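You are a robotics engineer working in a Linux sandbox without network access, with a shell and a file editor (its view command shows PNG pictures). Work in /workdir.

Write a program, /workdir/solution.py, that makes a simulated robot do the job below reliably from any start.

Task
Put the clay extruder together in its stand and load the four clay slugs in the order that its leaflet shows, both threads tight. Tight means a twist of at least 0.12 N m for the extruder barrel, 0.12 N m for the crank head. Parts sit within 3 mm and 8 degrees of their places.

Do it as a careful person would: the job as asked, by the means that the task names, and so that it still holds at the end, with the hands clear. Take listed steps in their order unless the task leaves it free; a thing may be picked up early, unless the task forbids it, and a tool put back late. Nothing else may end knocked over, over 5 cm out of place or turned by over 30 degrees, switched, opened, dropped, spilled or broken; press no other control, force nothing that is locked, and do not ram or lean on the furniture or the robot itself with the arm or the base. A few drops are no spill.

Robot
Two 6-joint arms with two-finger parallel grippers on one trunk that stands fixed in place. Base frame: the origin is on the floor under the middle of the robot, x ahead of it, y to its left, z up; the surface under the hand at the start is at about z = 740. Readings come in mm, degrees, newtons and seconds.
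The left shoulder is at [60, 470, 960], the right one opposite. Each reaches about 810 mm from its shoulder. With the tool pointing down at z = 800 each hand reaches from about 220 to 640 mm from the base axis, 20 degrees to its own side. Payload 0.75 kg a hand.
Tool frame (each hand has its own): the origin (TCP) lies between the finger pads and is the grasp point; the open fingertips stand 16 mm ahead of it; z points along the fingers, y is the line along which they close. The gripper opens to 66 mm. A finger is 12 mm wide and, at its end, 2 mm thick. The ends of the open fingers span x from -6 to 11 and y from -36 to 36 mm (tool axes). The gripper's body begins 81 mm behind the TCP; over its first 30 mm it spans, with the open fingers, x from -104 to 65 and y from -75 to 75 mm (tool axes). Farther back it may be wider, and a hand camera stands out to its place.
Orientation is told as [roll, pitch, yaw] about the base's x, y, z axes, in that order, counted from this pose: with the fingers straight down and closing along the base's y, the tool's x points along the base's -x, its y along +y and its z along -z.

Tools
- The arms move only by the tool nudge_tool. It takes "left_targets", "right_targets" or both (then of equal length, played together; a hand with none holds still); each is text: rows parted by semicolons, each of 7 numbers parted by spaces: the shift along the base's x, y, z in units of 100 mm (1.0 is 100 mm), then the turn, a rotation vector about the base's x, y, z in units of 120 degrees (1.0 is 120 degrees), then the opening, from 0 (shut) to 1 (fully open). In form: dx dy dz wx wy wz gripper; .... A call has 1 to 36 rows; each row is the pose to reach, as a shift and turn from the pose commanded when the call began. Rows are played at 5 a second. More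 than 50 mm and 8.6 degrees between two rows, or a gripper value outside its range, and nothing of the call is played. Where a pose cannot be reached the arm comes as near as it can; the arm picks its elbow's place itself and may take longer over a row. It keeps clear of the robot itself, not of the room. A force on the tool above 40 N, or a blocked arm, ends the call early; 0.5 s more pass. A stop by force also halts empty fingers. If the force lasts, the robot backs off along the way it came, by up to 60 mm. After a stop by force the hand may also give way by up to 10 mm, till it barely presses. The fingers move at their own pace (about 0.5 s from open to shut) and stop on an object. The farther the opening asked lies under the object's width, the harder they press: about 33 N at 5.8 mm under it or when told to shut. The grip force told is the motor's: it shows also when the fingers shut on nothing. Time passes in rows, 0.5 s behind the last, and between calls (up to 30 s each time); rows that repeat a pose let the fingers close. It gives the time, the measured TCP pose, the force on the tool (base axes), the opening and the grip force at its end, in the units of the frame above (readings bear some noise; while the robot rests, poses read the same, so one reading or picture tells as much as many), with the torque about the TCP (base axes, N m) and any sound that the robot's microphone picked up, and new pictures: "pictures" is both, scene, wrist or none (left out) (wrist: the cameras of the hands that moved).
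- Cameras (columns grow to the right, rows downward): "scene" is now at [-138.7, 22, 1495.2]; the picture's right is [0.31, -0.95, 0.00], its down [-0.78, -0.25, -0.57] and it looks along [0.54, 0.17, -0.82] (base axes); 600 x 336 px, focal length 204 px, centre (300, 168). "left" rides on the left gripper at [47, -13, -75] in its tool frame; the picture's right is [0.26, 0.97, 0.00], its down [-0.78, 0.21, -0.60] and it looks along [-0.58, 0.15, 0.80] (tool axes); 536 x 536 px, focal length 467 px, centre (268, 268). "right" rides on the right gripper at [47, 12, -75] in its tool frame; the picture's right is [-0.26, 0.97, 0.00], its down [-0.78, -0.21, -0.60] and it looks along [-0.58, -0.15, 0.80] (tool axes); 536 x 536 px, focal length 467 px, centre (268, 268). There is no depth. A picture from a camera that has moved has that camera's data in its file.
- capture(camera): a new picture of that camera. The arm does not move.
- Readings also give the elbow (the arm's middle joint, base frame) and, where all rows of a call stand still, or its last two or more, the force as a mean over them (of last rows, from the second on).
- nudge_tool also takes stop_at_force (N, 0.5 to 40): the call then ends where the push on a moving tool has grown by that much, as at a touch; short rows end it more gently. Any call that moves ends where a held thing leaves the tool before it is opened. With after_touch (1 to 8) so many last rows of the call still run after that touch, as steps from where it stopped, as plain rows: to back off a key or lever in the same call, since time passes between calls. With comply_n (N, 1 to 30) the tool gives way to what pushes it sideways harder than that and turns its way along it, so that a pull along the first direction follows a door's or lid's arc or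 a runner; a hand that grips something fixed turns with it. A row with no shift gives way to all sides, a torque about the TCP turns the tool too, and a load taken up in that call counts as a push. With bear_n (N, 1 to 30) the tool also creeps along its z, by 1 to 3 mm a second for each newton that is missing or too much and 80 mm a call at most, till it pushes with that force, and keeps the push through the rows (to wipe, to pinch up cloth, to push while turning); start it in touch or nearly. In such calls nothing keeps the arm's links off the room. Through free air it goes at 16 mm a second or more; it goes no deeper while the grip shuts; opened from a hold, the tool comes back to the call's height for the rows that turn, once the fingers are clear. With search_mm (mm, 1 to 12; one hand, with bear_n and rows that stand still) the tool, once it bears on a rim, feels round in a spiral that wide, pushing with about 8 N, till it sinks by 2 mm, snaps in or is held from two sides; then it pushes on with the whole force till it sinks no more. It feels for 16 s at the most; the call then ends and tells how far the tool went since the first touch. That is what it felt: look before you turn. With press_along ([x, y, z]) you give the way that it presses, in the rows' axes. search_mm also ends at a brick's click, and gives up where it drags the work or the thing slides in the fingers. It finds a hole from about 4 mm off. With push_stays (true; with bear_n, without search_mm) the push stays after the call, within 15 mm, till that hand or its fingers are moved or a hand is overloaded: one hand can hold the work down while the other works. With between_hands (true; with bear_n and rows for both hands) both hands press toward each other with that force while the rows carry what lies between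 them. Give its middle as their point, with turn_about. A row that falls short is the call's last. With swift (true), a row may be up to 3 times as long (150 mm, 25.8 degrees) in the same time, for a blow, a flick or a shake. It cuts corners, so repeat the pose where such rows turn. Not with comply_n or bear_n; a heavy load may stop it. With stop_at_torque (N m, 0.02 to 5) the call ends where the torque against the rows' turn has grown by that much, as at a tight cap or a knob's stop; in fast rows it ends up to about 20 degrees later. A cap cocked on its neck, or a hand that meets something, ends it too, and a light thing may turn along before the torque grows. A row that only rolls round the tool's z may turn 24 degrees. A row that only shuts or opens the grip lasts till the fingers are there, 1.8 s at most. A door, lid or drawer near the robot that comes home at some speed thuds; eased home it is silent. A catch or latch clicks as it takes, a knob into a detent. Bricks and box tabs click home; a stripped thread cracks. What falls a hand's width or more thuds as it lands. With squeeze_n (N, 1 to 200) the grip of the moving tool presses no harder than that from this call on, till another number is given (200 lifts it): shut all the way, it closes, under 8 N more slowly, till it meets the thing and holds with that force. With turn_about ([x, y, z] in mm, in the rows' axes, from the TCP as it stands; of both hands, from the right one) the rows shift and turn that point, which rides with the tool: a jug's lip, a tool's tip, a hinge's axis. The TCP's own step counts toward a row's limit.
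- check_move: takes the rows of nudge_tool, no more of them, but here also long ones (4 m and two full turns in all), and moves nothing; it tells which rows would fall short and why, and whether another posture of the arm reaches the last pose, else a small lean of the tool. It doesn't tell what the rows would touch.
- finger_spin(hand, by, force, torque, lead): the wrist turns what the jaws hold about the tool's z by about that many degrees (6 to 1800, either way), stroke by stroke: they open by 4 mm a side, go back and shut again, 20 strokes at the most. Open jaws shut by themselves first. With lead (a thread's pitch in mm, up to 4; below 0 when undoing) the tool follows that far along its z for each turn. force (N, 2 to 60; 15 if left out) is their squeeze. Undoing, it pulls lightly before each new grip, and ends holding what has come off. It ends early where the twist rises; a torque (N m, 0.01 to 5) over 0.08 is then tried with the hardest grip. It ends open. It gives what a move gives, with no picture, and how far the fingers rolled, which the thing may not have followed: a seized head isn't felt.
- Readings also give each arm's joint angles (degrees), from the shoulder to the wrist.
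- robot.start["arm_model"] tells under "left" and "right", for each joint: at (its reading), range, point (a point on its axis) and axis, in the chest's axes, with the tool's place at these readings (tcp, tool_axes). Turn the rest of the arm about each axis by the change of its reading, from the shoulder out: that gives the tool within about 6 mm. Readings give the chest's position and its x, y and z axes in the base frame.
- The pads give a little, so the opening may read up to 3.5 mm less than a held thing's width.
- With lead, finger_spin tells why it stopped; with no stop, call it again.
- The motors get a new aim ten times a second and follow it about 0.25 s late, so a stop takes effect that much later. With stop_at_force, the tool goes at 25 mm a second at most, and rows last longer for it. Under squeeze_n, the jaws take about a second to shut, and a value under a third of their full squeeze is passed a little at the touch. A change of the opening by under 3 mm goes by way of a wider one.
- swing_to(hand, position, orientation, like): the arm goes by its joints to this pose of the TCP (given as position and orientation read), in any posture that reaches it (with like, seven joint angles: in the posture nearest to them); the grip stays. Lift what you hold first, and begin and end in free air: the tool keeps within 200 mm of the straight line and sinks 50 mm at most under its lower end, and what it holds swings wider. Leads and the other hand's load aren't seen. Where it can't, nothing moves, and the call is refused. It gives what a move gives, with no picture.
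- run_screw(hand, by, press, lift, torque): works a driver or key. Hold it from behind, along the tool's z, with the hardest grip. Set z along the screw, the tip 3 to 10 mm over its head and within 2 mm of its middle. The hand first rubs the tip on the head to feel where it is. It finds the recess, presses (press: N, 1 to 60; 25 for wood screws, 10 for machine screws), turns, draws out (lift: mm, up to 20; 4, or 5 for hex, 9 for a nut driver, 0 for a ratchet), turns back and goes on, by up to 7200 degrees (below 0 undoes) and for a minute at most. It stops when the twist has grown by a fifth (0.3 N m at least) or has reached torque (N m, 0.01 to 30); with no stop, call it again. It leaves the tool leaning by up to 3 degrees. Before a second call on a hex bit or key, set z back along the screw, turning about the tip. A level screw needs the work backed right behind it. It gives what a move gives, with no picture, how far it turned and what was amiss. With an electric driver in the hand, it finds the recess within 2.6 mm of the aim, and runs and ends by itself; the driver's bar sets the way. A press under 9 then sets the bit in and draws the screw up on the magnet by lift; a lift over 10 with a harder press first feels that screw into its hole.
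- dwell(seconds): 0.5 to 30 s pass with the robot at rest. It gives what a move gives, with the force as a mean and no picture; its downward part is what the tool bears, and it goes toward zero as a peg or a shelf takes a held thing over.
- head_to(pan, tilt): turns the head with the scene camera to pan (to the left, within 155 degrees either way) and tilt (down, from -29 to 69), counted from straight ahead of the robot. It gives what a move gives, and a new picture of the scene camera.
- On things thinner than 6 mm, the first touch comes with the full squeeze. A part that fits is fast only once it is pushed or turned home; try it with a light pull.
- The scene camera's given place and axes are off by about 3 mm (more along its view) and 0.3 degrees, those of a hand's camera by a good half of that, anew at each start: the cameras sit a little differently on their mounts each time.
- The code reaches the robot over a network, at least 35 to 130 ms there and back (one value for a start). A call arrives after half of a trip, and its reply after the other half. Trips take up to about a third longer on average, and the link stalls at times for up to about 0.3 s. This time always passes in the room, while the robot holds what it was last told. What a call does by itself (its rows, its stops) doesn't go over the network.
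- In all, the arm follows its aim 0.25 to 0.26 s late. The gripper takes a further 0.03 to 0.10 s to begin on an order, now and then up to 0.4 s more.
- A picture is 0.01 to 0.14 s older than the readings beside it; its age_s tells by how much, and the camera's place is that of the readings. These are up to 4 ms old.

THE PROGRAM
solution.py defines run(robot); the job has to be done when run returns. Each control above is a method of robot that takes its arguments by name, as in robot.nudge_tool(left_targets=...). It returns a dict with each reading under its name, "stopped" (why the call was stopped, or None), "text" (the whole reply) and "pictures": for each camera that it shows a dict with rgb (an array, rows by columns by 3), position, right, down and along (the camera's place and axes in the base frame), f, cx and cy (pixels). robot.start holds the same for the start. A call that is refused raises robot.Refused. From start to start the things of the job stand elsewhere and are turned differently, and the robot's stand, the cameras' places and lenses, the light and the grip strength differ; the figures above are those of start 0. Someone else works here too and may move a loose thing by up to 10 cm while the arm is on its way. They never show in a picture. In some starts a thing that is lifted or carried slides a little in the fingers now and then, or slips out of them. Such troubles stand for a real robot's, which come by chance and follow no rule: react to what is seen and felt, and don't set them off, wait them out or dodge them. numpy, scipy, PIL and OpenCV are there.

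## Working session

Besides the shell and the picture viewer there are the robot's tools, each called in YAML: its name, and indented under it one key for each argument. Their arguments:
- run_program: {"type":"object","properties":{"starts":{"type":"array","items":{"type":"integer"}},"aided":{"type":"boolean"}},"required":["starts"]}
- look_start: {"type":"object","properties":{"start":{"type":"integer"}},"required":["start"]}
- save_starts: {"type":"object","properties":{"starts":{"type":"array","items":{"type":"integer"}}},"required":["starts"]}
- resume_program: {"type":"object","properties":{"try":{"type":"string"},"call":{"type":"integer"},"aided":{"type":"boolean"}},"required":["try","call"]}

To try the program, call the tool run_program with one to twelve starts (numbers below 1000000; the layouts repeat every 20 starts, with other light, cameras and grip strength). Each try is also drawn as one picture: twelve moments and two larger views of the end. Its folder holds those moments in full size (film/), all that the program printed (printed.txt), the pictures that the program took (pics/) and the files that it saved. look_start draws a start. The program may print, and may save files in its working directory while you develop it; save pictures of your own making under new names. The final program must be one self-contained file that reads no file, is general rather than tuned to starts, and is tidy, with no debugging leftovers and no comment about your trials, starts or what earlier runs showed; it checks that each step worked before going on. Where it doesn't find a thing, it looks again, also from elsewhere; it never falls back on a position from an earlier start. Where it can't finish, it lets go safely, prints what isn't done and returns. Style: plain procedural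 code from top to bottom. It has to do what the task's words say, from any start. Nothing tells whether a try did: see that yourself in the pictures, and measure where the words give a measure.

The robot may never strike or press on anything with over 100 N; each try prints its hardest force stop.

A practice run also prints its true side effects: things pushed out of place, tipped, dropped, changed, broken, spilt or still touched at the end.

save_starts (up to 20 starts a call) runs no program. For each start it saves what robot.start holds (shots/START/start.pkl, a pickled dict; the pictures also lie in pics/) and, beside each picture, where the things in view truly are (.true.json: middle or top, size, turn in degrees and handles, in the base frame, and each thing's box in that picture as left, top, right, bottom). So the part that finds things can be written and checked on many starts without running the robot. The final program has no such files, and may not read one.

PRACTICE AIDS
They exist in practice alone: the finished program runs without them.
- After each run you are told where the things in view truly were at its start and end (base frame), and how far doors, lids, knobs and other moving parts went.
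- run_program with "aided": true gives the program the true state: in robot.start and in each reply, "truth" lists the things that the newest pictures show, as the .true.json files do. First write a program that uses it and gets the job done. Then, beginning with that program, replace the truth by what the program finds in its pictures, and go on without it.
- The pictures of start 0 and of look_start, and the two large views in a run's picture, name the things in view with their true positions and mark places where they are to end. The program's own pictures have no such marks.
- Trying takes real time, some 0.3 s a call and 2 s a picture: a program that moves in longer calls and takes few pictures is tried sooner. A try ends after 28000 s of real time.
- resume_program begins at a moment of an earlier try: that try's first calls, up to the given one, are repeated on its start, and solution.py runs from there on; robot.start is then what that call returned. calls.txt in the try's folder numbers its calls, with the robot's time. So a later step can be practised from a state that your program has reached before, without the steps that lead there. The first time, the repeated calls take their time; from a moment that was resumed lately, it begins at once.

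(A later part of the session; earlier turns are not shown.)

```bash
cd /workdir; cat dev/src/35_clear.py dev/src/40_see.py dev/src/50_find.py
```

```text
# ---------------------------------------------------------------- keeping clear

# A finger's cross-sections, as (z, x from, x to, y from, y to), with y counted from its pad.
FINGER = np.array([(16, -2, 8, 0, 1.75), (-24, -15.9, 15.9, 3.7, 19.5), (-60, -28.4, 23, 7, 35.5)])
# The boxes that hold the rest of the hand: its rail, its camera, the mount behind and the wrist.
HAND_PARTS = [((-35, -75, -111), (35, 75, -81)), ((35, -28, -150), (65, 28, -68)),
              ((-104, -28, -140), (-50, 28, -83)), ((-40, -40, -200), (40, 40, -120))]
SAG = 10.0


def fingers(opening):
    corners = np.array([(x, y + opening / 2, row[0]) for row in FINGER for x in row[1:3] for y in row[3:]])
    return make_shape([corners, corners * [1, -1, 1]])


def skin(low, high):
    """Points over the faces of a box, close enough together that no part fits between them."""
    points = np.array(list(itertools.product(*(np.linspace(a, b, int((b - a) / 20) + 2) for a, b in zip(low, high)))))
    return points[((points == low) | (points == high)).any(1)]


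def hand_points(opening):
    """Points over the outside of the hand, in the tool's frame."""
    heights = np.arange(16, -70, -12)
    rows = np.transpose([np.interp(-heights, -FINGER[:, 0], column) for column in FINGER.T])
    edges = np.array([(x, y + opening / 2, row[0]) for row in rows for x in np.linspace(*row[1:3], 3) for y in row[3:]])
    return np.vstack([edges, edges * [1, -1, 1]] + [skin(*corners) for corners in HAND_PARTS])


def bulk(points):
    """The faces of an upright prism round these points."""
    normals = np.vstack([loop(1, 0, 12)[:-1], UP, -UP])
    return np.c_[normals, -(points @ normals.T).max(0)]


def obstacles(job, apart_from=None):
    """The faces of all solids that stand about, but for things at one place, and where each solid's faces begin."""
    things = [(solid, *job["stand"]) for solid in assembly(job)["solids"]] + job["clutter"]
    things += [(np.vstack(PARTS[name]["shape"]["solids"]), *pose) for name, pose in job["places"].items()]
    solids = [bulk(points @ R.T + p) for points, R, p in things
              if apart_from is None or np.linalg.norm((p - apart_from)[:2]) > 26]
    solids += placed(LEAFLET, *job["leaflet"])["planes"] + placed(NEIGHBOURS, np.eye(3), job["leaflet"][1])["planes"]
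    solids += BASE["planes"]
    return np.vstack(solids), np.cumsum([0] + [len(planes) for planes in solids[:-1]])


def clearance(solids, points):
    """How far these points keep off the solids, at the least."""
    planes, firsts = solids
    return np.maximum.reduceat(points @ planes[:, :3].T + planes[:, 3], firsts, axis=1).min()


def comfort(arm, solids, points, R, p):
    """How well a pose suits: up to 10 with room to spare, under 0 if out of reach or in touch with something."""
    room = min(slack(arm, R, p), 10.0)
    return room if room < 0 else min(room, 0.7 * clearance(solids, points @ R.T + p))


def outward(arm, place):
    """The heading from the arm's shoulder to a place."""
    return heading(place - arm["shoulder"])


def lifted(arm, pose, z=0.0):
    """The pose raised to at least this height, and leaned as far as the arm's reach asks for."""
    R, p = pose[0], np.append(pose[1][:2], max(pose[1][2], z))
    axis = turn(UP * outward(arm, p))[:, 1]
    for angle in range(70):
        leaned = turn(-angle * axis) @ R
        if inverse(arm, leaned, p)[2] > 16:
            break
    return leaned, p


def travel(job, arm, R, p, opening=None):
    """Go to a pose, over whatever stands in the way."""
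    start, goal = tool_pose(arm), (R, p)
    solids, points = obstacles(job), hand_points(FULL_OPENING)
    if arm["load"]:
        load = arm["load"]
        points = np.vstack([points] + [solid[::5] @ load["R"].T + load["p"] for solid in PARTS[load["name"]]["shape"]["solids"]])
    ways = []
    for z in np.arange(min(start[1][2], goal[1][2]), TABLE + 330, 20):
        high_start, high_goal = lifted(arm, start, z), lifted(arm, goal, z)
        across = by_joints(arm, high_start, high_goal, 30.0 if arm["load"] else 40.0)
        sweep = [(points @ S.T + q - UP * SAG, trunk_room(arm, S, q)) for S, q in by_joints(arm, high_start, high_goal, 20.0)]
        room = min(min(clearance(solids, swept), swept[:, 2].min() - TABLE, 5 * off_base) for swept, off_base in sweep)
        ways.append((room, straight(start, high_start, 20.0) + across + straight(high_goal, goal, 20.0)))
        if room > 20:
            break
    arm["trim"] = np.zeros(6)
    move(job, arm, commands(arm, max(ways, key=lambda way: way[0])[1]), opening)


def park(job, arm):
    """Take the hand to its own side, out of the head camera's view and the other arm's way."""
    goal = pointing(0, 0), np.array([330, arm["shoulder"][1], TABLE + 260])
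    if np.linalg.norm(arm["read"][1] - goal[1]) < 60:
        return
    if job["stand"]:
        travel(job, arm, *goal)
    else:
        move(job, arm, commands(arm, by_joints(arm, arm["read"], goal, 40.0)))


# ---------------------------------------------------------------- looking with the hand's camera

ORIGIN = np.eye(3), np.zeros(3)
LOWEST_LOOK = TABLE + 135


def tool_view(job, arm):
    """A new picture of the hand's camera, placed in the tool's frame, with the fingers marked as covered."""
    move(job, arm, [arm["aim"]], pictures="wrist")
    view = make_view(arm["reply"]["pictures"][arm["side"]])
    R, p = arm["read"]
    view["R"], view["p"] = arm["camera"] or (R.T @ view["R"], R.T @ (view["p"] - p))
    if not arm["camera"]:
        find_camera(arm, view)
    cover(view, fingers(max(arm["opening"], 17)), *ORIGIN)
    return view


def find_camera(arm, view):
    """Learn how the camera sits on its mount, from where it sees the open fingertips."""
    view["covered"][int(0.62 * len(view["covered"])):] = 1
    fit = fit_shape(view, fingers(arm["opening"]), *ORIGIN, [1.7] * 3 + [0.17] * 3, 20)
    view["covered"][:] = 0
    if fit["share"] > 0.6:
        arm["camera"] = view["R"], view["p"] = fit["R"].T @ view["R"], fit["R"].T @ (view["p"] - fit["p"])


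def best_fit(view, shape, starts, spread, search):
    fits = [fit_shape(view, shape, R, p, spread, search) for R, p in starts]
    return max(fits, key=lambda fit: fit["share"] * min(fit["count"], 40))


def measure_load(arm, view):
    """Measure how the part sits between the pads now. It may have slid along them, or swung about them."""
    load = arm["load"]
    part = PARTS[load["name"]]
    pivot = load["p"] + load["R"][:, 2] * part["grip"][0]
    down = -tool_pose(arm)[0][2] * [1, 0, 1]
    shape = raised(part["shape"], -part["grip"][0])
    for swings, slides, enough in (((0, -6, 6), (0, -3, 3), 0.65), ((0, -10, 10, -20, 20), (0, 3, 6, 9, 13), 0.45)):
        starts = [(turn([0, swing, 0]) @ load["R"], pivot + slide * down) for swing in swings for slide in slides]
        fit = best_fit(view, shape, starts, [2.5, 0.4, 2.5, 0.7, 3, 0.7], 10)
        if fit["share"] > enough and holds(arm, load["name"]):
            load.update(R=fit["R"], p=fit["p"] - fit["R"][:, 2] * part["grip"][0])
            cover(view, part["shape"], load["R"], load["p"], 4)
            return
    raise Trouble(f"the {load['name']} is not in the fingers as it should be")


def holds(arm, name):
    """Whether the fingers have shut on something as wide as this part."""
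    return arm["asked"] == 0 and -4.5 < arm["opening"] - PARTS[name]["width"] < 6


def look(job, arm):
    """A new picture of the hand's camera, placed in the base frame. A held part is measured anew in it."""
    view = tool_view(job, arm)
    if arm["load"]:
        measure_load(arm, view)
    arm["view"] = view
    R, p = tool_pose(arm)
    return dict(view, R=R @ view["R"], p=R @ view["p"] + p)


def look_at(job, arm, target, distance=270.0, swing=0.0, tilt=0.0):
    """Take a picture of a place from afar, with the hand turned as near to swing and tilt as suits, or give None."""
    solids, points = obstacles(job, target), hand_points(FULL_OPENING)
    camera = np.array([47, -12 * np.sign(arm["shoulder"][1]), -75])
    sight = np.array([-0.49, 0.12 * np.sign(arm["shoulder"][1]), 0.86])
    choices = []
    for turned, tilted in itertools.product(range(-80, 81, 20), range(-16, 33, 8)):
        R = pointing(outward(arm, target) + turned, tilted)
        p = target - R @ (camera + distance * sight)
        p[2] = max(p[2], LOWEST_LOOK)
        line = np.linspace(target, p + R @ camera, 30)[2:]
        hidden = clearance(solids, line + UP * 6) < 6
        choices.append((min(comfort(arm, solids, points, R, p - UP * SAG), 8) - 6 * hidden
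                        - abs(turned - swing) / 40 - abs(tilted - tilt) / 12, R, p))
    score, R, p = max(choices, key=lambda choice: choice[0])
    if score < -6:
        return None
    travel(job, arm, R, p, FULL_OPENING)
    return look(job, arm)


def look_down(job, arm, target):
    """Take a picture from straight above a place."""
    solids, points = obstacles(job), hand_points(FULL_OPENING)
    choices = []
    for turned, tilted in itertools.product(range(-160, 161, 20), (-16, -24, -32)):
        R = pointing(outward(arm, target) + turned, tilted)
        p = target + UP * 140 - R @ arm["camera"][1]
        choices.append((comfort(arm, solids, points, R, p - UP * SAG) - abs(turned) / 100, R, p))
    _, R, p = max(choices, key=lambda choice: choice[0])
    travel(job, arm, R, p, FULL_OPENING)
    return look(job, arm)


def calibrate(job):
    """Learn how far each joint lies from its reading, and where the stand is, from several views of the stand."""
    state = np.zeros(18)
    cov = np.diag(np.square([1.5, 1.5, 1.5, 3, 3, 3] * 2 + [15, 15, 0.7, 0.1, 0.1, 6]))
    R_given, p_given = job["stand"]
    shape = raised(STAND, -30)
    for first, arm in zip((0, 6), job["arms"]):
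        good = 0
        for distance, swing, tilt in ((310, 0, 0), (230, 60, 0), (230, -60, 0), (260, 0, 24), (220, 0, -8),
                                      (300, 40, 8), (300, -40, 8)):
            R, p = job["stand"][0], job["stand"][1] + UP * 30
            view = look_at(job, arm, p, distance, swing, tilt)
            if not view:
                continue
            jacobian = forward(arm, inverse(arm, *arm["read"]))[2]
            model = np.c_[np.zeros((6, 12)), np.eye(6)]
            model[:, first:first + 6] = -jacobian
            model[:3, first:first + 6] -= np.radians(np.cross(jacobian[3:].T, p - arm["read"][1])).T
            doubt = model @ cov @ model.T + np.diag(np.square([1, 1, 1, 0.3, 0.3, 0.3]))
            errors = np.random.default_rng(0).multivariate_normal(np.zeros(6), doubt, 10 if good else 40)
            fit = best_fit(view, shape, [(turn(error[3:]) @ R, p + error[:3]) for error in errors],
                           2 * np.sqrt(np.diag(doubt)) + 1, 20 if good else 45)
            if fit["share"] < 0.5 or not arm["camera"]:
                continue
            gain = cov @ model.T @ np.linalg.inv(doubt + 2 * fit["cov"])
            state += gain @ np.r_[fit["p"] - p, turn_of(fit["R"] @ R.T)]
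            cov -= gain @ model @ cov
            job["arms"][0]["offsets"], job["arms"][1]["offsets"] = state[:6].copy(), state[6:12].copy()
            job["stand"] = turn(state[15:]) @ R_given, p_given + state[12:15]
            good += 1
            if good == 5:
                break
        park(job, arm)
        if good < 3:
            raise Trouble(f"the {arm['side']} hand's camera doesn't make out the stand")


# ---------------------------------------------------------------- finding the parts

SURE = 0.75  # the share of a part's edges from which on it is not mistaken for another thing


def scene_view(job, pan=0.0, tilt=56.0):
    """A picture of the head's camera, with both arms out of its way."""
    for arm in job["arms"]:
        park(job, arm)
    return make_view(job["robot"].head_to(pan=pan, tilt=tilt)["pictures"]["scene"])


def survey(job):
    """Find the stand and the leaflet, and read the slugs' order."""
    for pan, tilt in ((0, 56), (0, 45), (15, 50), (-15, 50), (8, 38), (-8, 62)):
        view = scene_view(job, pan, tilt)
        stand = find_stand(view)
        leaflet = stand and find_leaflet(view, stand[1])
        order = leaflet and read_order(view, leaflet)
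        if order:
            job.update(stand=stand, leaflet=leaflet, order=order, area=work_area(stand, leaflet))
            job["clutter"] = clutter(job, view)
            return
    raise Trouble("the stand and its leaflet were not made out")


def fit_part(view, name, R, p, doubt, search, any_turn=False):
    """Fit an upright part near this pose. Its place is least sure along the line of sight."""
    part = PARTS[name]
    turns = range(0, part["period"], 15) if any_turn and part["period"] else [0]
    away = turn(UP * heading(p - view["p"]))[:, 0]
    shifts = (0, -1, 1, -2, 2) if len(turns) == 1 else (0, -1, 1)
    starts = [(turn(UP * angle) @ R, p + shift * doubt * away) for angle in turns for shift in shifts]
    return best_fit(view, part["shape"], starts, [doubt, doubt, 2.5, 0.5, 0.5, 8 if part["period"] else 0], search)


def without_others(job, view, name):
    """The view with the robot's base, the extruder and the tall parts other than this one marked as covered."""
    pixels = np.moveaxis(np.indices(view["covered"].shape)[::-1], 0, -1)
    view = dict(view, covered=view["covered"] | (at_height(view, pixels, BASE_TOP)[..., 0] < BASE_EDGE))
    cover(view, assembly(job), *job["stand"], 0)
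    for other, pose in job["places"].items():
        if other != name and other in TALL_PARTS:
            cover(view, PARTS[other]["shape"], *pose, 1)
    return view


def spotted(job, view, name):
    """The places at which a picture shows something like this part."""
    view = without_others(job, view, name)
    return [place for _, place in spot(job, view, name)[:3] + (spot_in_shade(job, view) if name == "white" else [])]


def slug_colour(job, view, p):
    """The colour of the small round thing that stands at p. White looks grey in the shade."""
    inside = p + np.vstack([loop(4, z, 12) for z in (4, 8, 12)])
    tint = np.median(sample(table_tints(view, job["area"] == 1), project(view, inside)[None])[0], axis=0)
    colour = min(SLUG_COLOURS + ("brass",), key=lambda colour: np.linalg.norm(tint - TINTS[colour]))
    return "white" if colour == "black" and tint[2] > -0.28 and p[0] < SHADE_EDGE else colour


def blotchiness(view, p):
    """How uneven the top of a slug at p looks. Clay is plain, unlike print that happens to show the same edges."""
    top = p + np.vstack([loop(radius, 15, 12) for radius in (1.5, 3, 4.5, 6)])
    brightness = sample(view["smooth"], project(view, top)[None])[0].mean(1)
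    return brightness.std() / (brightness.mean() + 25)


def recognise(job, view, name):
    """The best fit of a part to a picture of a hand's camera, or None."""
    fits = [fit_part(without_others(job, view, name), name, np.eye(3), place + UP * 15 * (name == "die"), 9, 16, any_turn=True)
            for place in spotted(job, view, name)]
    if name in SLUG_COLOURS:
        fits = [dict(fit, share=fit["share"] - 3 * blotchiness(view, fit["p"]) * (fit["p"][0] > SHADE_EDGE))
                for fit in fits if slug_colour(job, view, fit["p"]) == name]
    fits = [fit for fit in fits if fit["share"] > 0.55 and fit["count"] > 20]
    return max(fits, key=lambda fit: fit["share"] * min(fit["count"], 45), default=None)


def nearer_arm(job, place):
    return min(job["arms"], key=lambda arm: np.linalg.norm((place - arm["shoulder"])[:2]))


def take_turn(job, arm):
    """Have the other arm make room for this one."""
    park(job, job["arms"][arm is job["arms"][0]])
    job["working"] = arm
    return arm


def sight(job, name, place):
    """Look for a part round a place with the nearer hand's camera, and from other sides where it is only glimpsed.

    Gives its pose from a clear and well centred picture, or None.
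    """
    for swing in (0, 0, 50, -50):
        arm = take_turn(job, nearer_arm(job, place))
        facing_base = 70 * np.sign(outward(arm, place)) * (place[0] < SHADE_EDGE)
        view = look_at(job, arm, place + UP * PARTS[name]["height"] / 2, 270 - abs(swing), swing + facing_base)
        fit = view and recognise(job, view, name)
        if not fit:
            break
        if fit["share"] > SURE and np.linalg.norm(fit["p"] - place) < 45:
            return fit["R"], fit["p"]
        place = fit["p"] * [1, 1, 0] + UP * TABLE
    return None


def locate(job, view, name):
    """Find a part: where the head spots it, where it was last seen, then all over the table, from the base on."""
    likely = spotted(job, view, name)
    last_seen = [job["places"].pop(name)[1]] if name in job["places"] else []
    everywhere = [np.array([x, job["stand"][1][1] + y, TABLE]) for x in np.linspace(205, job["stand"][1][0] + 110, 3)
                  for y in (0, 150, -150, 300, -300)]
    for place in likely[:1] + last_seen + likely[1:] + everywhere:
        pose = sight(job, name, place)
        if pose:
            job["places"][name] = pose
            return
    raise Trouble(f"the {name} was not found")


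def look_for(job, name):
    """Find a part, and the tall ones too if they are no longer where they were: they stand in the hands' way."""
    view = scene_view(job)
    job["clutter"] = clutter(job, view)
    for other in TALL_PARTS:
        known = job["places"].get(other)
        stayed = known and any(np.linalg.norm((place - known[1])[:2]) < 25 for place in spotted(job, view, other))
        if other != name and other not in job["put_in"] and not stayed:
            locate(job, view, other)
    locate(job, view, name)
```

```bash
cd /workdir; cat dev/src/60_handle.py dev/src/65_check.py dev/src/70_screw.py dev/src/80_run.py
```

```text
# ---------------------------------------------------------------- picking up and putting in

SOCKET_TOP = 50.75
SHIFTS = np.vstack([np.zeros(3), 3 * np.eye(3), -3 * np.eye(3)])


def assembly(job):
    """The stand with those parts in it that show from outside."""
    return joined([STAND] + [placed(PARTS[name]["shape"], *pose) for name, pose in job["seats"].items()])


def mouth(job):
    """The uppermost part in the stand, with its origin in the mouth that takes the next one, and that mouth's height."""
    if not job["seats"]:
        return raised(STAND, -SOCKET_TOP), SOCKET_TOP
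    name, (_, seat) = list(job["seats"].items())[-1]
    return raised(PARTS[name]["shape"], -PARTS[name]["height"]), seat[2] + PARTS[name]["height"]


def grip_pose(grip, p, yaw, tilt):
    """The tool's pose for gripping an upright part that stands at p."""
    R = pointing(yaw, tilt)
    return R, p + UP * grip[0] - R @ [grip[1], 0, grip[2]]


def best_yaw(arm, grip, solids, points, R, p, tilt, period):
    """The yaw at which the hand best holds a part at this pose, and how well that suits."""
    middle = outward(arm, p)
    first = middle + wrapped(heading(R[:, 1]) - middle, period) if period else middle
    yaws = [yaw for yaw in first + np.arange(-12, 13) * (period or 10) if abs(yaw - middle) <= 120]
    return max((comfort(arm, solids, points, *grip_pose(grip, p, yaw, tilt)) - abs(yaw - middle) / 90, yaw) for yaw in yaws)


def plan(job, name):
    """Choose the arm, the hand's tilt, and its yaws for picking a part up and for putting it in."""
    part = PARTS[name]
    R, p = job["places"][name]
    entry = job["stand"][1] + UP * (mouth(job)[1] + 15)
    round_part, round_stand = obstacles(job, p), obstacles(job, entry)
    points = hand_points(part["width"] + 18)
    coming_in = np.vstack([points, points - [0, 0, 25]])
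    best = dict(score=-np.inf)
    for tilt, arm in itertools.product(sorted(range(-16, 57, 4), key=abs), job["arms"]):
        if best["score"] > 10 - abs(tilt) / 8:
            break
        picking, pick_yaw = best_yaw(arm, part["grip"], round_part, coming_in, R, p, tilt, part["period"])
        putting, put_yaw = best_yaw(arm, part["grip"], round_stand, points, job["stand"][0], entry, tilt,
                                    60 if name == "nozzle" else 0)
        comfort = min(picking, putting)
        if comfort - abs(tilt) / 8 > best["score"]:
            best = dict(score=comfort - abs(tilt) / 8, comfort=comfort, arm=arm, tilt=tilt, pick_yaw=pick_yaw, put_yaw=put_yaw)
    return best


def set_fingers(job, arm, opening, **options):
    move(job, arm, [arm["aim"]] * 2, opening, **options)


def rise(job, arm, height):
    """Lift the tool straight up."""
    pose = tool_pose(arm)
    glide(job, arm, *lifted(arm, pose, pose[1][2] + height))


def over(arm, name, grip, R, p):
    """The pose from which the open fingers come down round a part, to the pose R, p."""
    return lifted(arm, (R, p - R[:, 2] * (PARTS[name]["height"] - grip[0] - grip[2] + 32)))


def close_in(job, arm, name, R, p, level=1.3):
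    """Bring the open fingers down round a part, to within `level` of this pose's height, and shut them."""
    part = PARTS[name]
    arm["asked"] = min(part["width"] + 18, FULL_OPENING)
    steer(job, arm, *lifted(arm, (R, p - R[:, 2] * 8)), 2.5, 4)
    steer(job, arm, R, p, 1.1, level)
    set_fingers(job, arm, 0, squeeze_n=part["squeeze"])
    if not holds(arm, name):
        raise Trouble(f"the fingers did not close on the {name}")


def pick(job, arm, name, yaw, tilt):
    """Grip a part and lift it."""
    part = PARTS[name]
    R_part, p_part = job["places"][name]
    travel(job, arm, *over(arm, name, part["grip"], *grip_pose(part["grip"], p_part, yaw, tilt)), FULL_OPENING)
    fit = fit_part(look(job, arm), name, R_part, p_part, 4, 25)
    if fit["share"] < 0.55 or np.linalg.norm(fit["p"] - p_part) > 15:
        raise Trouble(f"the {name} is no longer where it was")
    job["places"][name] = fit["R"], fit["p"]
    close_in(job, arm, name, *grip_pose(part["grip"], fit["p"], yaw + heading((fit["R"] @ R_part.T)[:, 0]), tilt))
    R, p = tool_pose(arm)
    arm["load"] = dict(name=name, R=R.T @ fit["R"], p=R.T @ (fit["p"] - p) * [1, 0, 1], origin=(turn(UP * yaw), fit["p"]))
    del job["places"][name]
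    rise(job, arm, 25)
    look(job, arm)


def holding_pose(arm, R, p):
    """The tool's pose that holds its load at p, upright in the frame R, with the pads closing along that frame's y."""
    load = arm["load"]
    up = load["R"][:, 2]
    sideways = np.array([0, 1, 0]) - up * up[1]
    sideways /= np.linalg.norm(sideways)
    R_tool = R @ np.array([np.cross(sideways, up), sideways, up])
    return R_tool, p - R_tool @ load["p"]


def measure_mouth(job, view):
    """The pose of the stand's uppermost mouth as this picture shows it."""
    top, height = mouth(job)
    R, p = job["stand"][0], job["stand"][1] + UP * height
    whole = best_fit(view, raised(assembly(job), -height), [(R, p + shift) for shift in SHIFTS], [3, 3, 3, 1, 1, 1.5], 16)
    fit = fit_shape(view, top, whole["R"], whole["p"], [1.5, 1.5, 0.7, 1, 1, 1.5])
    if fit["share"] < 0.45 or fit["count"] < 20:
        raise Trouble("the extruder doesn't show as it should")
    return whole["R"], fit["p"]


def hover(job, arm, yaw):
    """Bring the load over the mouth, as little to one side as lets the camera see it, and measure both."""
    entry = job["stand"][1] + UP * mouth(job)[1]
    rim = entry + loop(15, 0)
    choices = []
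    for x, y in itertools.product(range(-30, 31, 5), repeat=2):
        R, p = holding_pose(arm, turn(UP * yaw), entry + turn(UP * yaw) @ [x, y, 16])
        seen = visible(arm["view"], project(arm["view"], (rim - p) @ R)).mean()
        choices.append((min(seen, 0.85) - np.hypot(x, y) / 70 + min(slack(arm, R, p) - 3, 0) / 10, R, p))
    _, R, p = max(choices, key=lambda choice: choice[0])
    travel(job, arm, *lifted(arm, (R, p)))
    return measure_mouth(job, look(job, arm))


def let_go(job, arm, height):
    """Stop pressing, open the fingers and draw the hand up by this height."""
    arm["load"] = None
    glide(job, arm, *tool_pose(arm))
    set_fingers(job, arm, FULL_OPENING)
    rise(job, arm, height)


def above_grip(name, grip="grip"):
    """How far the open hand has to rise to come clear of a part."""
    return PARTS[name]["height"] - PARTS[name][grip][0] + 25


def fingertip_room(arm):
    """How far the load's foot sticks out under the lowest corner of the fingertips."""
    load = arm["load"]
    return min((np.array([x, 0, 16]) - load["p"]) @ load["R"][:, 2] for x in (-3, 9))


def line_up(job, arm, name, yaw):
    """Hold the load just over the mouth, turned to fit. Gives its frame and the mouth's place."""
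    R_mouth, entry = hover(job, arm, yaw)
    R = R_mouth @ turn(UP * (yaw - heading(R_mouth[:, 0])))
    if name == "nozzle":
        held = R_mouth.T @ holding_pose(arm, R, entry)[0] @ arm["load"]["R"]
        R = R @ turn(-UP * wrapped(heading(held[:, 0]), 60))
    steer(job, arm, *holding_pose(arm, R, entry + R[:, 2] * 11), 2, 3)
    look(job, arm)
    steer(job, arm, *holding_pose(arm, R, entry + R[:, 2] * max(3.5, 1.5 - fingertip_room(arm))), 0.6, 1.5)
    return R, entry


def lower(job, arm, name, R, entry):
    """Lower the load into the mouth, as far as the fingertips allow. Tells if it went in."""
    wanted, enough, hardest = PARTS[name]["entering"]
    depth = min(wanted, fingertip_room(arm) - 1)
    return depth < 2 or press_down(job, arm, *holding_pose(arm, R, entry - R[:, 2] * depth), hardest) < max(depth - enough, 1.5)


def put_in(job, arm, name, yaw):
    """Set the load into the mouth and let go of it. A loose part slides down the rest of the way."""
    for _ in range(3):
        if lower(job, arm, name, *line_up(job, arm, name, yaw)):
            break
        rise(job, arm, 20)
    else:
        raise Trouble(f"the {name} did not go in")
    if "rest" in PARTS[name]:
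        turned = heading((job["stand"][0].T @ tool_pose(arm)[0] @ arm["load"]["R"])[:, 0])
        job["seats"][name] = turn(UP * turned * (name == "crank")), UP * PARTS[name]["rest"]
    job["put_in"].append(name)
    let_go(job, arm, above_grip(name))


def put_back(job, arm):
    """Set the load down where it was picked up."""
    name, (R, p) = arm["load"]["name"], arm["load"]["origin"]
    rise(job, arm, 25)
    travel(job, arm, *lifted(arm, holding_pose(arm, R, p + UP * 15)))
    press_down(job, arm, *holding_pose(arm, R, p - UP * 3), 0.0)
    let_go(job, arm, above_grip(name))


# ---------------------------------------------------------------- checking what was put in

FINGERTIPS = (0, 3, 16)


def take_back(job, name):
    """Note that a part is not in the stand after all."""
    job["seats"].pop(name, None)
    job["put_in"].remove(name)


def measure_seat(job, arm, name):
    """The pose of the uppermost part in a picture from the side, and how far it is over its seat and out of true."""
    part, (R, p) = PARTS[name], job["seats"][name]
    R_stand, p_stand = job["stand"]
    below = placed(assembly(dict(seats={key: pose for key, pose in job["seats"].items() if key != name})), R.T, -R.T @ p)
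    planes = below["planes"] + part["shape"]["planes"]
    turns = range(0, part["period"], 15) if part["period"] else [0]
    for swing in (0, 50, -50):
        view = look_at(job, arm, p_stand + p + UP * min(part["height"] / 2, 15), 210, swing, 16)
        if not view:
            continue
        base = best_fit(view, dict(below, planes=planes), [(R_stand @ R, p_stand + p + shift) for shift in SHIFTS],
                        [3, 3, 3, 1, 1, 1.5], 16)
        starts = [(base["R"] @ turn(UP * angle), base["p"] + UP * z) for z in (0, 3, 6, 9) for angle in turns]
        fit = best_fit(view, dict(part["shape"], planes=planes), starts, [0.2, 0.2, 2, 2, 2, 8 if part["period"] else 0], 0)
        if min(base["share"], fit["share"]) > 0.6:
            return (fit["R"], fit["p"]), (fit["p"] - base["p"])[2] + p[2] - part["seat"], lean(base["R"].T @ fit["R"])
    take_back(job, name)
    raise Trouble(f"the {name} doesn't show in the stand")


def check_nozzle(job, arm):
    """See that the nozzle is down in its socket; if it is perched on it, it is to be picked up from there."""
    pose, height, angle = measure_seat(job, arm, "nozzle")
    if height > 2.5 or angle > 5:
        take_back(job, "nozzle")
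        job["places"]["nozzle"] = pose
        raise Trouble("the nozzle is not down in its socket")


def ring_share(view, ring):
    """How much of a ring shows as an edge."""
    pixels = project(view, ring)
    normals = pixels - pixels.mean(0)
    offsets, clear = edge_profiles(view, pixels, normals / np.linalg.norm(normals, axis=1)[:, None], 3)
    return (clear * (np.abs(offsets) < 0.7)).max(1).mean()


def poke(job, arm):
    """Push what has stuck in the mouth down with the shut fingertips."""
    entry = job["stand"][1] + UP * mouth(job)[1]
    solids, points = obstacles(job, entry), hand_points(FULL_OPENING)
    choices = [(*best_yaw(arm, FINGERTIPS, solids, points, job["stand"][0], entry + UP * 25, tilt, 0), tilt)
               for tilt in range(0, 45, 4)]
    _, yaw, tilt = max(choices, key=lambda choice: choice[0] - choice[2] / 8)
    travel(job, arm, *lifted(arm, grip_pose(FINGERTIPS, entry + UP * 35, yaw, tilt)))
    entry = measure_mouth(job, look(job, arm))[1]
    set_fingers(job, arm, 0, squeeze_n=10)
    steer(job, arm, *grip_pose(FINGERTIPS, entry + UP * 20, yaw, tilt), 1.0, 3)
    press_down(job, arm, *grip_pose(FINGERTIPS, entry - UP * 3, yaw, tilt), 4.0)
    rise(job, arm, 35)
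    set_fingers(job, arm, FULL_OPENING)


def check_inside(job, arm, name):
    """See from above that a loose part lies square down in the bore, and help it down where it has stuck."""
    radius = PARTS[name]["width"] / 2
    for clear in (0.42, 0.35, 0.27, 0.27):
        view = look_down(job, arm, job["stand"][1] + UP * mouth(job)[1])
        R, entry = measure_mouth(job, view)
        if max(ring_share(view, loop(radius, -depth) @ R.T + entry) for depth in range(6, 90, 2)) > clear:
            break
        poke(job, arm)
    else:
        raise Trouble(f"the {name} is stuck in the mouth")
    floor, plate = (np.median(sample(view["smooth"], project(view, ring)[None])[0], axis=0)
                    for ring in (entry + loop(0.7 * radius, -10), job["stand"][1] + loop(45, 14)))
    blueness = tints_of(floor, plate)[1]
    if name == "die" and blueness > 0.4 or name == "piston" and blueness > -0.3:
        take_back(job, name)
        raise Trouble(f"the {name} doesn't show in the bore")


# ---------------------------------------------------------------- screwing

PITCH = 1.5
# Twists as they are felt, in N m. The joints' friction alone may feel like 0.11, and a weak grip slips at 0.24.
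# On its seat, a thread's twist grows by about 0.04 with each step of a stroke.
RISING, FIRM, HARD = 0.11, 0.16, 0.3
BEARING = 3.5  # N
BAR_PLAY = 22.0  # how far the crank's bar may be turned from the middle of the gap between the fingers


def plan_strokes(job, name):
    """Choose the arm and the least tilt that allow good strokes round the stand's axis, and their range of yaws."""
    foot = job["stand"][1] + job["seats"][name][1]
    plans = []
    for arm, tilt in itertools.product(job["arms"], range(0, 37, 4)):
        middle = outward(arm, foot)
        sweep = next((angle for angle in range(0, 155, 2) for side in (-1, 1)
                      if slack(arm, *grip_pose(PARTS[name]["twist"], foot, middle + side * angle, tilt)) < 0), 155) - 2
        enough = 95 - BAR_PLAY if name == "crank" else 60
        plans.append((min(sweep, enough) - tilt / 20 + sweep / 1000, arm, tilt, (middle - sweep, middle + sweep)))
    return max(plans, key=lambda plan: plan[0])[1:]


def first_yaw(name, R, yaws):
    """The yaw at which the next stroke begins, with the part turned as R."""
    if name != "crank":
        return yaws[1]
    bar = yaws[1] + BAR_PLAY - (yaws[1] + BAR_PLAY - heading(R[:, 1])) % 180
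    return min(yaws[1], bar if bar > yaws[0] + 60 else bar + BAR_PLAY)


def twist_felt(arm):
    """The twist that resists a clockwise turn, from the torque about the tool's axis and the lag of the hand's roll."""
    axis = arm["read"][0][:, 2]
    told = -np.dot(arm["reply"][arm["side"] + "_torque"], axis)
    lag = inverse(arm, *arm["aim"])[5] - inverse(arm, *arm["read"])[5] - 0.3
    return (told + STIFFNESS[5] * lag) / 2 / -axis[2]


def stroke(job, arm, name, angle):
    """Turn the gripped part clockwise by this angle, in steps. Tells if it got tight.

    The hand bears down on the part, the harder the more it rises, so that it cannot draw anything out of the stand.
    """
    R, p = tool_pose(arm)
    axis = p + R @ [PARTS[name]["twist"][1], 0, PARTS[name]["twist"][2]]
    way = [(turn(-UP * turned) @ R, axis + turn(-UP * turned) @ (p - axis) - UP * PITCH * turned / 360)
           for turned in np.arange(0, angle + 1, 4)]
    felt, heights = [0.0], []
    while way:
        count = 1 if felt[-1] > RISING else 3
        heights.append(tool_pose(arm)[1][2])
        press = min(BEARING + heights[-1] - min(heights), 9.0)
        move(job, arm, [command_for(arm, joints_for(arm, *pose), 0.0, press) for pose in way[:count]])
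        del way[:count]
        if twist_felt(arm) > RISING:
            move(job, arm, [arm["aim"]] * 3)
        felt.append(twist_felt(arm))
        if felt[-1] > HARD or sum(twist > FIRM for twist in felt[-7:]) == 5:
            return True
    return False


def screw(job, name):
    """Screw a part home, stroke by stroke, till it is tight and down on its seat."""
    part = PARTS[name]
    arm, tilt, yaws = plan_strokes(job, name)
    take_turn(job, arm)
    R_stand, p_stand = job["stand"]
    R, foot = R_stand @ job["seats"][name][0], p_stand + job["seats"][name][1]
    for _ in range(16):
        travel(job, arm, *over(arm, name, part["twist"], *grip_pose(part["twist"], foot, first_yaw(name, R, yaws), tilt)),
               FULL_OPENING)
        fit = fit_part(look(job, arm), name, R, foot, 3, 16, any_turn=True)
        if fit["share"] < 0.5:
            R, foot = measure_seat(job, arm, name)[0]
            continue
        R, foot = fit["R"], fit["p"]
        yaw = first_yaw(name, R, yaws)
        close_in(job, arm, name, *grip_pose(part["twist"], foot, yaw, tilt), 3.0)
        tight = stroke(job, arm, name, yaw - yaws[0])
        R = turn(UP * (heading(tool_pose(arm)[0][:, 1]) - 90 - yaw)) @ R
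        job["seats"][name] = R_stand.T @ R, UP * part["seat" if tight else "rest"]
        let_go(job, arm, above_grip(name, "twist"))
        if tight:
            if measure_seat(job, arm, name)[1] > 3.2:
                raise Trouble(f"the {name} is hard to turn before it is down")
            return
    raise Trouble(f"the {name} does not get tight")


# ---------------------------------------------------------------- the job

def recover(job):
    """Put back what a hand still holds, and bring the hands up into free air."""
    for arm in job["arms"]:
        with contextlib.suppress(Trouble):
            if arm["load"] and holds(arm, arm["load"]["name"]):
                put_back(job, arm)
        with contextlib.suppress(Trouble):
            if arm["asked"] < FULL_OPENING or arm["read"][1][2] < LOWEST_LOOK:
                let_go(job, arm, 70)


def fetch(job, name):
    """Find a part, pick it up and put it into the stand."""
    if name not in job["places"] or np.linalg.norm((job["places"][name][1] - job["stand"][1])[:2]) > 20:
        look_for(job, name)
    choice = plan(job, name)
    arm = take_turn(job, choice["arm"])
    pick(job, arm, name, choice["pick_yaw"], choice["tilt"])
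    put_in(job, arm, name, choice["put_yaw"])


def add_part(job, name):
    """Do the leaflet's step for one part and check it; try again where something goes wrong."""
    for _ in range(6):
        try:
            if name not in job["put_in"]:
                fetch(job, name)
            if name == "nozzle":
                check_nozzle(job, job["working"])
            elif "twist" in PARTS[name]:
                screw(job, name)
            else:
                check_inside(job, job["working"], name)
            return
        except Trouble as trouble:
            print(f"{name}: {trouble}")
            recover(job)
    raise Trouble(f"the {name} could not be put in its place")


def run(robot):
    job = dict(robot=robot, arms=[new_arm(robot.start, side) for side in ("left", "right")], working=None,
               stand=None, clutter=[], places={}, put_in=[], seats={})
    to_do = ["nozzle", "die", "barrel", "slugs", "piston", "crank"]
    try:
        for arm in job["arms"]:
            take_over(job, arm)
        survey(job)
        calibrate(job)
        to_do[3:4] = job["order"]
        while to_do:
            add_part(job, to_do[0])
            del to_do[0]
        print("The extruder is put together and loaded, and both threads are tight.")
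    except (Trouble, robot.Refused) as trouble:
        print(f"Stopped, because {trouble}. Not done: {', '.join(to_do)}.")
        recover(job)
    for arm in job["arms"]:
        with contextlib.suppress(Trouble):
            park(job, arm)
```

```bash
cd /workdir; cat dev/ed.py dev/dbg.py dev/e1.py dev/x_settle.py dev/an37.py dev/an38.py; ls runs | tail -20; ls dev
```

```text
def sub(path, old, new, count=1):
    path='/workdir/dev/src/'+path if '/' not in path else path
    s=open(path).read()
    assert old in s, (path, old[:60])
    open(path,'w').write(s.replace(old,new,count))
def cut(path, start, end, new):
    path='/workdir/dev/src/'+path if '/' not in path else path
    s=open(path).read();a=s.index(start);b=s.index(end,a) if end else len(s)
    open(path,'w').write(s[:a]+new+s[b:])
import pickle,os,time,sys
np.set_printoptions(precision=1,suppress=True,linewidth=220)
class Wrap:
    def __init__(s,robot): s.r=robot;s.start=robot.start;s.Refused=robot.Refused;s.n=0;s.t=0;s.last=robot.start
    def __getattr__(s,name):
        f=getattr(s.r,name)
        def g(**k):
            s.n+=1;r=f(**k);s.t=r.get('clock',s.t);s.last=r
            if r.get('stopped'): log('STOP',name,r['stopped'])
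            known=('clock','left_','right_','chest','head pan','stops so','left joints','right joints')
            extra=[l for l in r['text'].splitlines() if l.strip() and not l.startswith(known)]
            if extra: log('TEXT',name,' | '.join(extra)[:400])
            return r
        return g
W=None;NV=[0]
LOG=[None]
def log(*a):
    LOG[0]=LOG[0] or open('log.txt','w');print('%4d %6.1f'%(W.n,W.t),*a,flush=True,file=LOG[0])
def fitstr(f): return 'share %.2f n %d p %s r %s sd %s'%(f['share'],f['count'],f['p'],turn_of(f['R']),np.sqrt(np.diag(f['cov'])))
_make_view=make_view
def make_view(pic):
    v=_make_view(pic);v['rgb']=np.asarray(pic['rgb']);return v
def overlay(v,shape,R,p,tag):
    P,uv,n,o=edge_points(v,shape,R,p);im=np.ascontiguousarray(v['rgb'][::-1,::-1,::-1]);uv=535-uv;size=400
    im=(255*(im/255.)**.75).astype(np.uint8)
    c,hf=((uv.min(0)+uv.max(0))/2,np.ptp(uv,axis=0).max()/2+25) if len(uv) else (np.array([268,268]),268)
    s=size/(2*hf);M=np.array([[s,0,-(c[0]-hf)*s],[0,s,-(c[1]-hf)*s]]);o=cv2.warpAffine(im,M,(size,size),flags=cv2.INTER_CUBIC)
    for u in uv: cv2.circle(o,tuple(int(x) for x in M@np.r_[u,1]*8),8,(0,0,255),-1,cv2.LINE_AA,3)
    NV[0]+=1;cv2.putText(o,'%d %s'%(W.n,tag),(3,14),0,.5,(0,255,255));os.makedirs('ov',exist_ok=True);cv2.imwrite('ov/%04d_%03d_%s.png'%(W.n,NV[0],tag.split()[0]),o)
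def keep(v,**k):
    os.makedirs('views',exist_ok=True)
    pickle.dump(dict({a:b for a,b in v.items() if a!='smooth'},**k),open('views/%04d_%03d.pkl'%(W.n,NV[0]),'wb'))
_best_fit=best_fit
def best_fit(view,shape,starts,spread,search):
    f=_best_fit(view,shape,starts,spread,search);who=sys._getframe(1).f_code.co_name
    log('  fit',who,fitstr(f),'from',starts[0][1]);overlay(view,shape,f['R'],f['p'],who+' %.2f'%f['share']);keep(view,who=who,fit=f,start=starts[0],shape=shape)
    return f
_steer=steer;_move=move;TR=[None]
def move(job,arm,poses,*a,**k):
    _move(job,arm,poses,*a,**k)
    if TR[0]: TR[0]()
def steer(job,arm,R,p,*a,**k):
    out=[]
    def note():
        Rn,pn=tool_pose(arm);m=p-pn;out.append('%.1f,%.1f,%.1f/%.1f'%(*m,np.linalg.norm(turn_of(R@Rn.T))))
    note();TR[0]=note
    try: return _steer(job,arm,R,p,*a,**k)
    finally: TR[0]=None;log('  steer',*a,' '.join(out),'| lead',arm['trim'])
_travel=travel
def travel(job,arm,R,p,*a,**k):
    t=W.t;_travel(job,arm,R,p,*a,**k);log('  travel',arm['side'],'%.0fs'%(W.t-t),'miss',p-tool_pose(arm)[1])
def state(arm,tag):
    r=arm['reply'];s=arm['side'];R,p=tool_pose(arm)
    log(' ',tag,'tcp',p,'yaw %.1f'%(heading(R[:,1])-90),'F',np.array(r[s+'_force']),'T',r[s+'_torque'][2],'op',arm['opening'])
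_stroke=stroke
def stroke(job,arm,name,angle,*a,**k):
    state(arm,'grip');out=[];p0=tool_pose(arm)[1];y0=heading(tool_pose(arm)[0][:,1]);tw=PARTS[name]['twist'];dev=[]
    def ax(): R,p=tool_pose(arm);return p+R@[tw[1],0,tw[2]]
    a0=ax()
    def note(): out.append('%.0f'%(100*twist_felt(arm)));dev.append(ax()-a0)
    TR[0]=note
    try: r=_stroke(job,arm,name,angle,*a,**k)
    finally:
        TR[0]=None;log('  twists',' '.join(out))
    log('  stroke %.0f turned %.0f'%(angle,(y0-heading(tool_pose(arm)[0][:,1]))%360),'dev',np.min(dev,0),np.max(dev,0),'op',arm['opening']);return r
def brief(x):
    if isinstance(x,dict): return x['side'] if 'side' in x else '' if 'robot' in x or 'smooth' in x else '{'+' '.join('%s=%s'%(k,brief(v)) for k,v in x.items())+'}'
    if isinstance(x,np.ndarray): return 'R'+str(turn_of(x)) if x.shape==(3,3) else str(x)
    if isinstance(x,(tuple,list)): return '('+' '.join(brief(v) for v in x[:6])+')'
    if isinstance(x,float): return '%.2f'%x
    return str(x)
def traced(name,before=False):
    f=globals()[name]
    def g(*a,**k):
        if before: log(name,*[brief(x) for x in a])
        try: r=f(*a,**k)
        except Trouble as e: log(name,'TROUBLE',e);raise
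        if not before: log(' ',name,*([] if before else [brief(x) for x in a]),'->',brief(r))
        return r
    globals()[name]=g
_press_down=press_down
def press_down(job,arm,R,p,*a,**k):
    global glide
    g=glide;out=[]
    def glide(job,arm,*b,**kk):
        g(job,arm,*b,**kk)
        if len(b)>3: out.append('%g:%.1f,%.1f,%.1f'%(b[3],*(tool_pose(arm)[1]-p)))
    try: return _press_down(job,arm,R,p,*a,**k)
    finally: glide=g;log('  down',' '.join(out))
_ring_share=ring_share;RINGS=[]
def ring_share(v,ring):
    r=_ring_share(v,ring);RINGS.append(r)
    if len(RINGS)==42: log('  rings %.2f'%max(RINGS),''.join('%d'%min(9,10*x) for x in RINGS));RINGS.clear()
    return r
_rise=rise
def rise(job,arm,h):
    p=tool_pose(arm)[1];_rise(job,arm,h);log('  rise',h,tool_pose(arm)[1]-p)
for _n in('plan','measure_mouth','lower','slug_colour','fingertip_room','plan_strokes','measure_seat'): traced(_n)
for _n in('locate','pick','put_in','look_at','screw','poke','put_back','recover','check_inside'): traced(_n,True)
_set_fingers=set_fingers
def set_fingers(job,arm,opening,**k):
    _set_fingers(job,arm,opening,**k);log('  fingers',opening,'->',arm['opening'],arm['reply'][arm['side']+'_grasp_force'])
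def checkpoint(job,tag):
    os.makedirs('ck',exist_ok=True);pickle.dump({k:v for k,v in job.items() if k!='robot'},open('ck/%04d_%s.pkl'%(W.n,tag),'wb'));log('CHECKPOINT',tag)
def restore(path):
    job=pickle.load(open(path,'rb'));job['robot']=W;W.n=int(os.path.basename(path)[:4]);return job
def snap(job,arm,tag):
    v=tool_view(job,arm);os.makedirs('ov',exist_ok=True);im=np.ascontiguousarray(v['rgb'][::-1,::-1,::-1]);NV[0]+=1
    cv2.putText(im,'%d %s'%(W.n,tag),(3,14),0,.5,(0,255,255));cv2.imwrite('ov/%04d_%03d_snap.png'%(W.n,NV[0]),im)
    R,p=tool_pose(arm);keep(dict(v,R=R@v['R'],p=R@v['p']+p),who=tag,stand=job['stand'])

def guarded(body):
    def run(robot):
        global W;W=Wrap(robot)
        try: body(W)
        except Exception as e:
            import traceback;log(traceback.format_exc());print('EXC',repr(e))
    return run

CALLS=[]
_play=play
def play(job,arm,poses,*a,**k):
    before=arm['aim'];r=_play(job,arm,poses,*a,**k);rp=arm['reply'];sd=arm['side']
    CALLS.append(dict(n=W.n,t=W.t,side=sd,rows=len(poses),qc=inverse(arm,*poses[-1]),qr=inverse(arm,*arm['read']),qj=np.delete(rp[sd+'_joint angles'],2),aim=poses[-1],read=arm['read'],true=tool_pose(arm),
        F=rp[sd+'_force'],T=rp[sd+'_torque'],op=arm['opening'],stopped=r,tag=TAG[0],load=arm['load'] and dict(arm['load'])))
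    with open('calls.pkl','ab') as f: pickle.dump(CALLS[-1],f)
    return r
TAG=['']

_print=print
def print(*a,**k):
    _print(*a,**k)
    if 'file' not in k: log('PRINT',*a)
_add_part=add_part
def add_part(job,name):
    checkpoint(job,name);_add_part(job,name)
_screw=screw
def screw(job,name):
    checkpoint(job,name+'_in');_screw(job,name)
_calibrate=calibrate
def calibrate(job):
    log('stand',brief(job['stand']),job['order']);_calibrate(job);log('stand',brief(job['stand']),[a['offsets'] for a in job['arms']])
run=guarded(run)
def commands2(arm, way, press=0.0, hold=1, fade=1, still=0, gain=1.0):
    last, senses, poses = inverse(arm, *arm["read"]), np.zeros(6), [arm["aim"]]
    for pose in way:
        angles = joints_for(arm, *pose)
        moving = np.abs(angles - last) > 0.06
        senses[moving], last[moving] = np.sign(angles - last)[moving], angles[moving]
        poses += straight(poses[-1], command_for(arm, angles, senses*gain, press), 48.0)
    poses=poses[1:]+poses[-1:]*hold
    for k in range(fade): poses+=straight(poses[-1], command_for(arm, angles, senses*gain*(1-(k+1)/fade), press), 48.0)
    return poses+poses[-1:]*still
def body(robot):
    import glob
    side='left' if robot.start['left_position'][0]<0 else None
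    ck=CK[round(robot.start['clock'])>400]
    job=restore(ck[0]);arm=job['arms'][ck[1]]
    for a in job['arms']: take_readings(a,robot.start);take_over(job,a)
    take_turn(job,arm);rng=np.random.default_rng(1);out=[]
    st=job['stand'][1]
    for R,p in ((pointing(outward(arm,st),14),st+[0,0,185]),(pointing(outward(arm,st)+30,4),st+[-60,np.sign(arm['shoulder'][1])*110,125])):
      travel(job,arm,R,p,FULL_OPENING)
      for name,kw in (('A',{}),('B',dict(still=3)),('C',dict(hold=2,fade=2,still=2)),('D',dict(hold=2,fade=2,still=2,gain=0.75))):
        M=[];S=[]
        for k in range(9):
            t=p+rng.normal(0,1.5,3)*[1,1,1.5]
            move(job,arm,commands2(arm,straight(tool_pose(arm),(R,t),12),0,**kw));a=tool_pose(arm)[1];q0=inverse(arm,*arm['read'])
            move(job,arm,[arm['aim']]);b=tool_pose(arm)[1];M.append(b-t);S.append(b-a)
            out.append((name,joints_for(arm,R,t),q0,inverse(arm,*arm['read'])))
        M=np.array(M);S=np.array(S);print(name,'elbow %.0f'%inverse(arm,R,p)[2],'mean',M.mean(0),'sd',M.std(0),'max',abs(M).max(0),'late rms',np.sqrt((S**2).mean(0)))
    pickle.dump(out,open('settle.pkl','wb'))
run=guarded(body)
import sys,glob,re,numpy as np
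for d in sorted(sum([glob.glob('runs/%s*'%r) for r in sys.argv[1:]],[])):
    out={}
    for l in open(d+'/log.txt'):
        m=re.search(r'steer (\S+) (\S+) (.*) \|',l)
        if m:
            its=m.group(3).split();last=[float(x) for x in its[-1].split('/')[0].split(',')]
            out.setdefault(m.group(1),[]).append(str(len(its)-1)+('!' if len(its)>10 else ''))
    print(d[5:],'|',' | '.join(k+': '+' '.join(v) for k,v in out.items() if k in('0.6','1.1')))
import sys,glob,pickle,re,cv2,numpy as np
for f in sorted(glob.glob('dev/src/*.py'))[:4]: exec(open(f).read())
np.set_printoptions(precision=1,suppress=True,linewidth=200)
for d in sorted(sum([glob.glob('runs/%s*'%r) for r in sys.argv[1:]],[])):
    o=''
    for l in open(d+'/log.txt'):
        m=re.match(r'\s*(\d+)\s+\S+\s+measure_seat\s+\w+ (\w+) ->.* (\S+) (\S+)\)$',l.strip('\n'))
        if not m: continue
        fs=sorted(glob.glob(d+'/views/%04d_*'%int(m.group(1))));b,v=[pickle.load(open(f,'rb')) for f in fs[:2]]
        v['smooth']=cv2.GaussianBlur(v['rgb'].astype(np.float32),(0,0),0.6);name=m.group(2);base=b['fit']
        off=float(m.group(3))-(v['fit']['p']-base['p'])[2]
        R0=base['R']@turn(UP*heading((base['R'].T@v['fit']['R'])[:,0]))
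        fits=[fit_shape(v,v['shape'],R0,base['p']+UP*z,[.2,.2,2,.15,.15,8 if name!='barrel' else 0]) for z in(-2,0,3,6,9)]
        f=max(fits,key=lambda f:f['share']);o+='  %s %s/%s (%.2f) -> %.1f (%.2f)'%(name[:3],m.group(3),m.group(4),v['fit']['share'],(f['p']-base['p'])[2]+off,f['share'])
    print(d[5:],o)
022_start126
022_start127
022_start128
022_start132
022_start137
023_start121
024_start121
025_start137
026_start144
026_start148
026_start149
026_start150
026_start152
026_start157
027_start143
027_start148
027_start149
027_start150
027_start155
027_start158
an1.py
an10.py
an11.py
an12.py
an13.py
an14.py
an15.py
an16.py
an18.py
an18b.py
an19.py
an2.py
an20.py
an21.py
an22.py
an23.py
an24.py
an25.py
an26.py
an27.py
an3.py
an30.py
an31.py
an32.pkl
an32.py
an33.py
an34.py
an35.py
an36.py
an37.py
an38.py
an4.py
an5.py
an6.py
an7.py
an8.py
an9.py
build.py
calfit.py
calib.pkl
calls.py
cj.py
cl.py
crop.py
dbg.py
e1.py
e2.py
e3.py
e4.py
e_survey.py
ed.py
exp1.py
exp2.py
exp3.py
fing.py
fingerfit.py
kin.py
lg.sh
mont.py
ov.py
p30.py
p31.py
p32.py
p33.py
p34.py
partfit.py
partfit2.py
pics.py
plot.py
shapefit.py
show.py
src
src_v1
standfit.py
standfit2.py
standposes.pkl
t.py
t_leaf.py
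t_plan.py
t_plan2.py
t_scene.py
t_spot.py
table.py
vis0.py
x_ck.py
x_settle.py
zoom.py
zoom2.py
```

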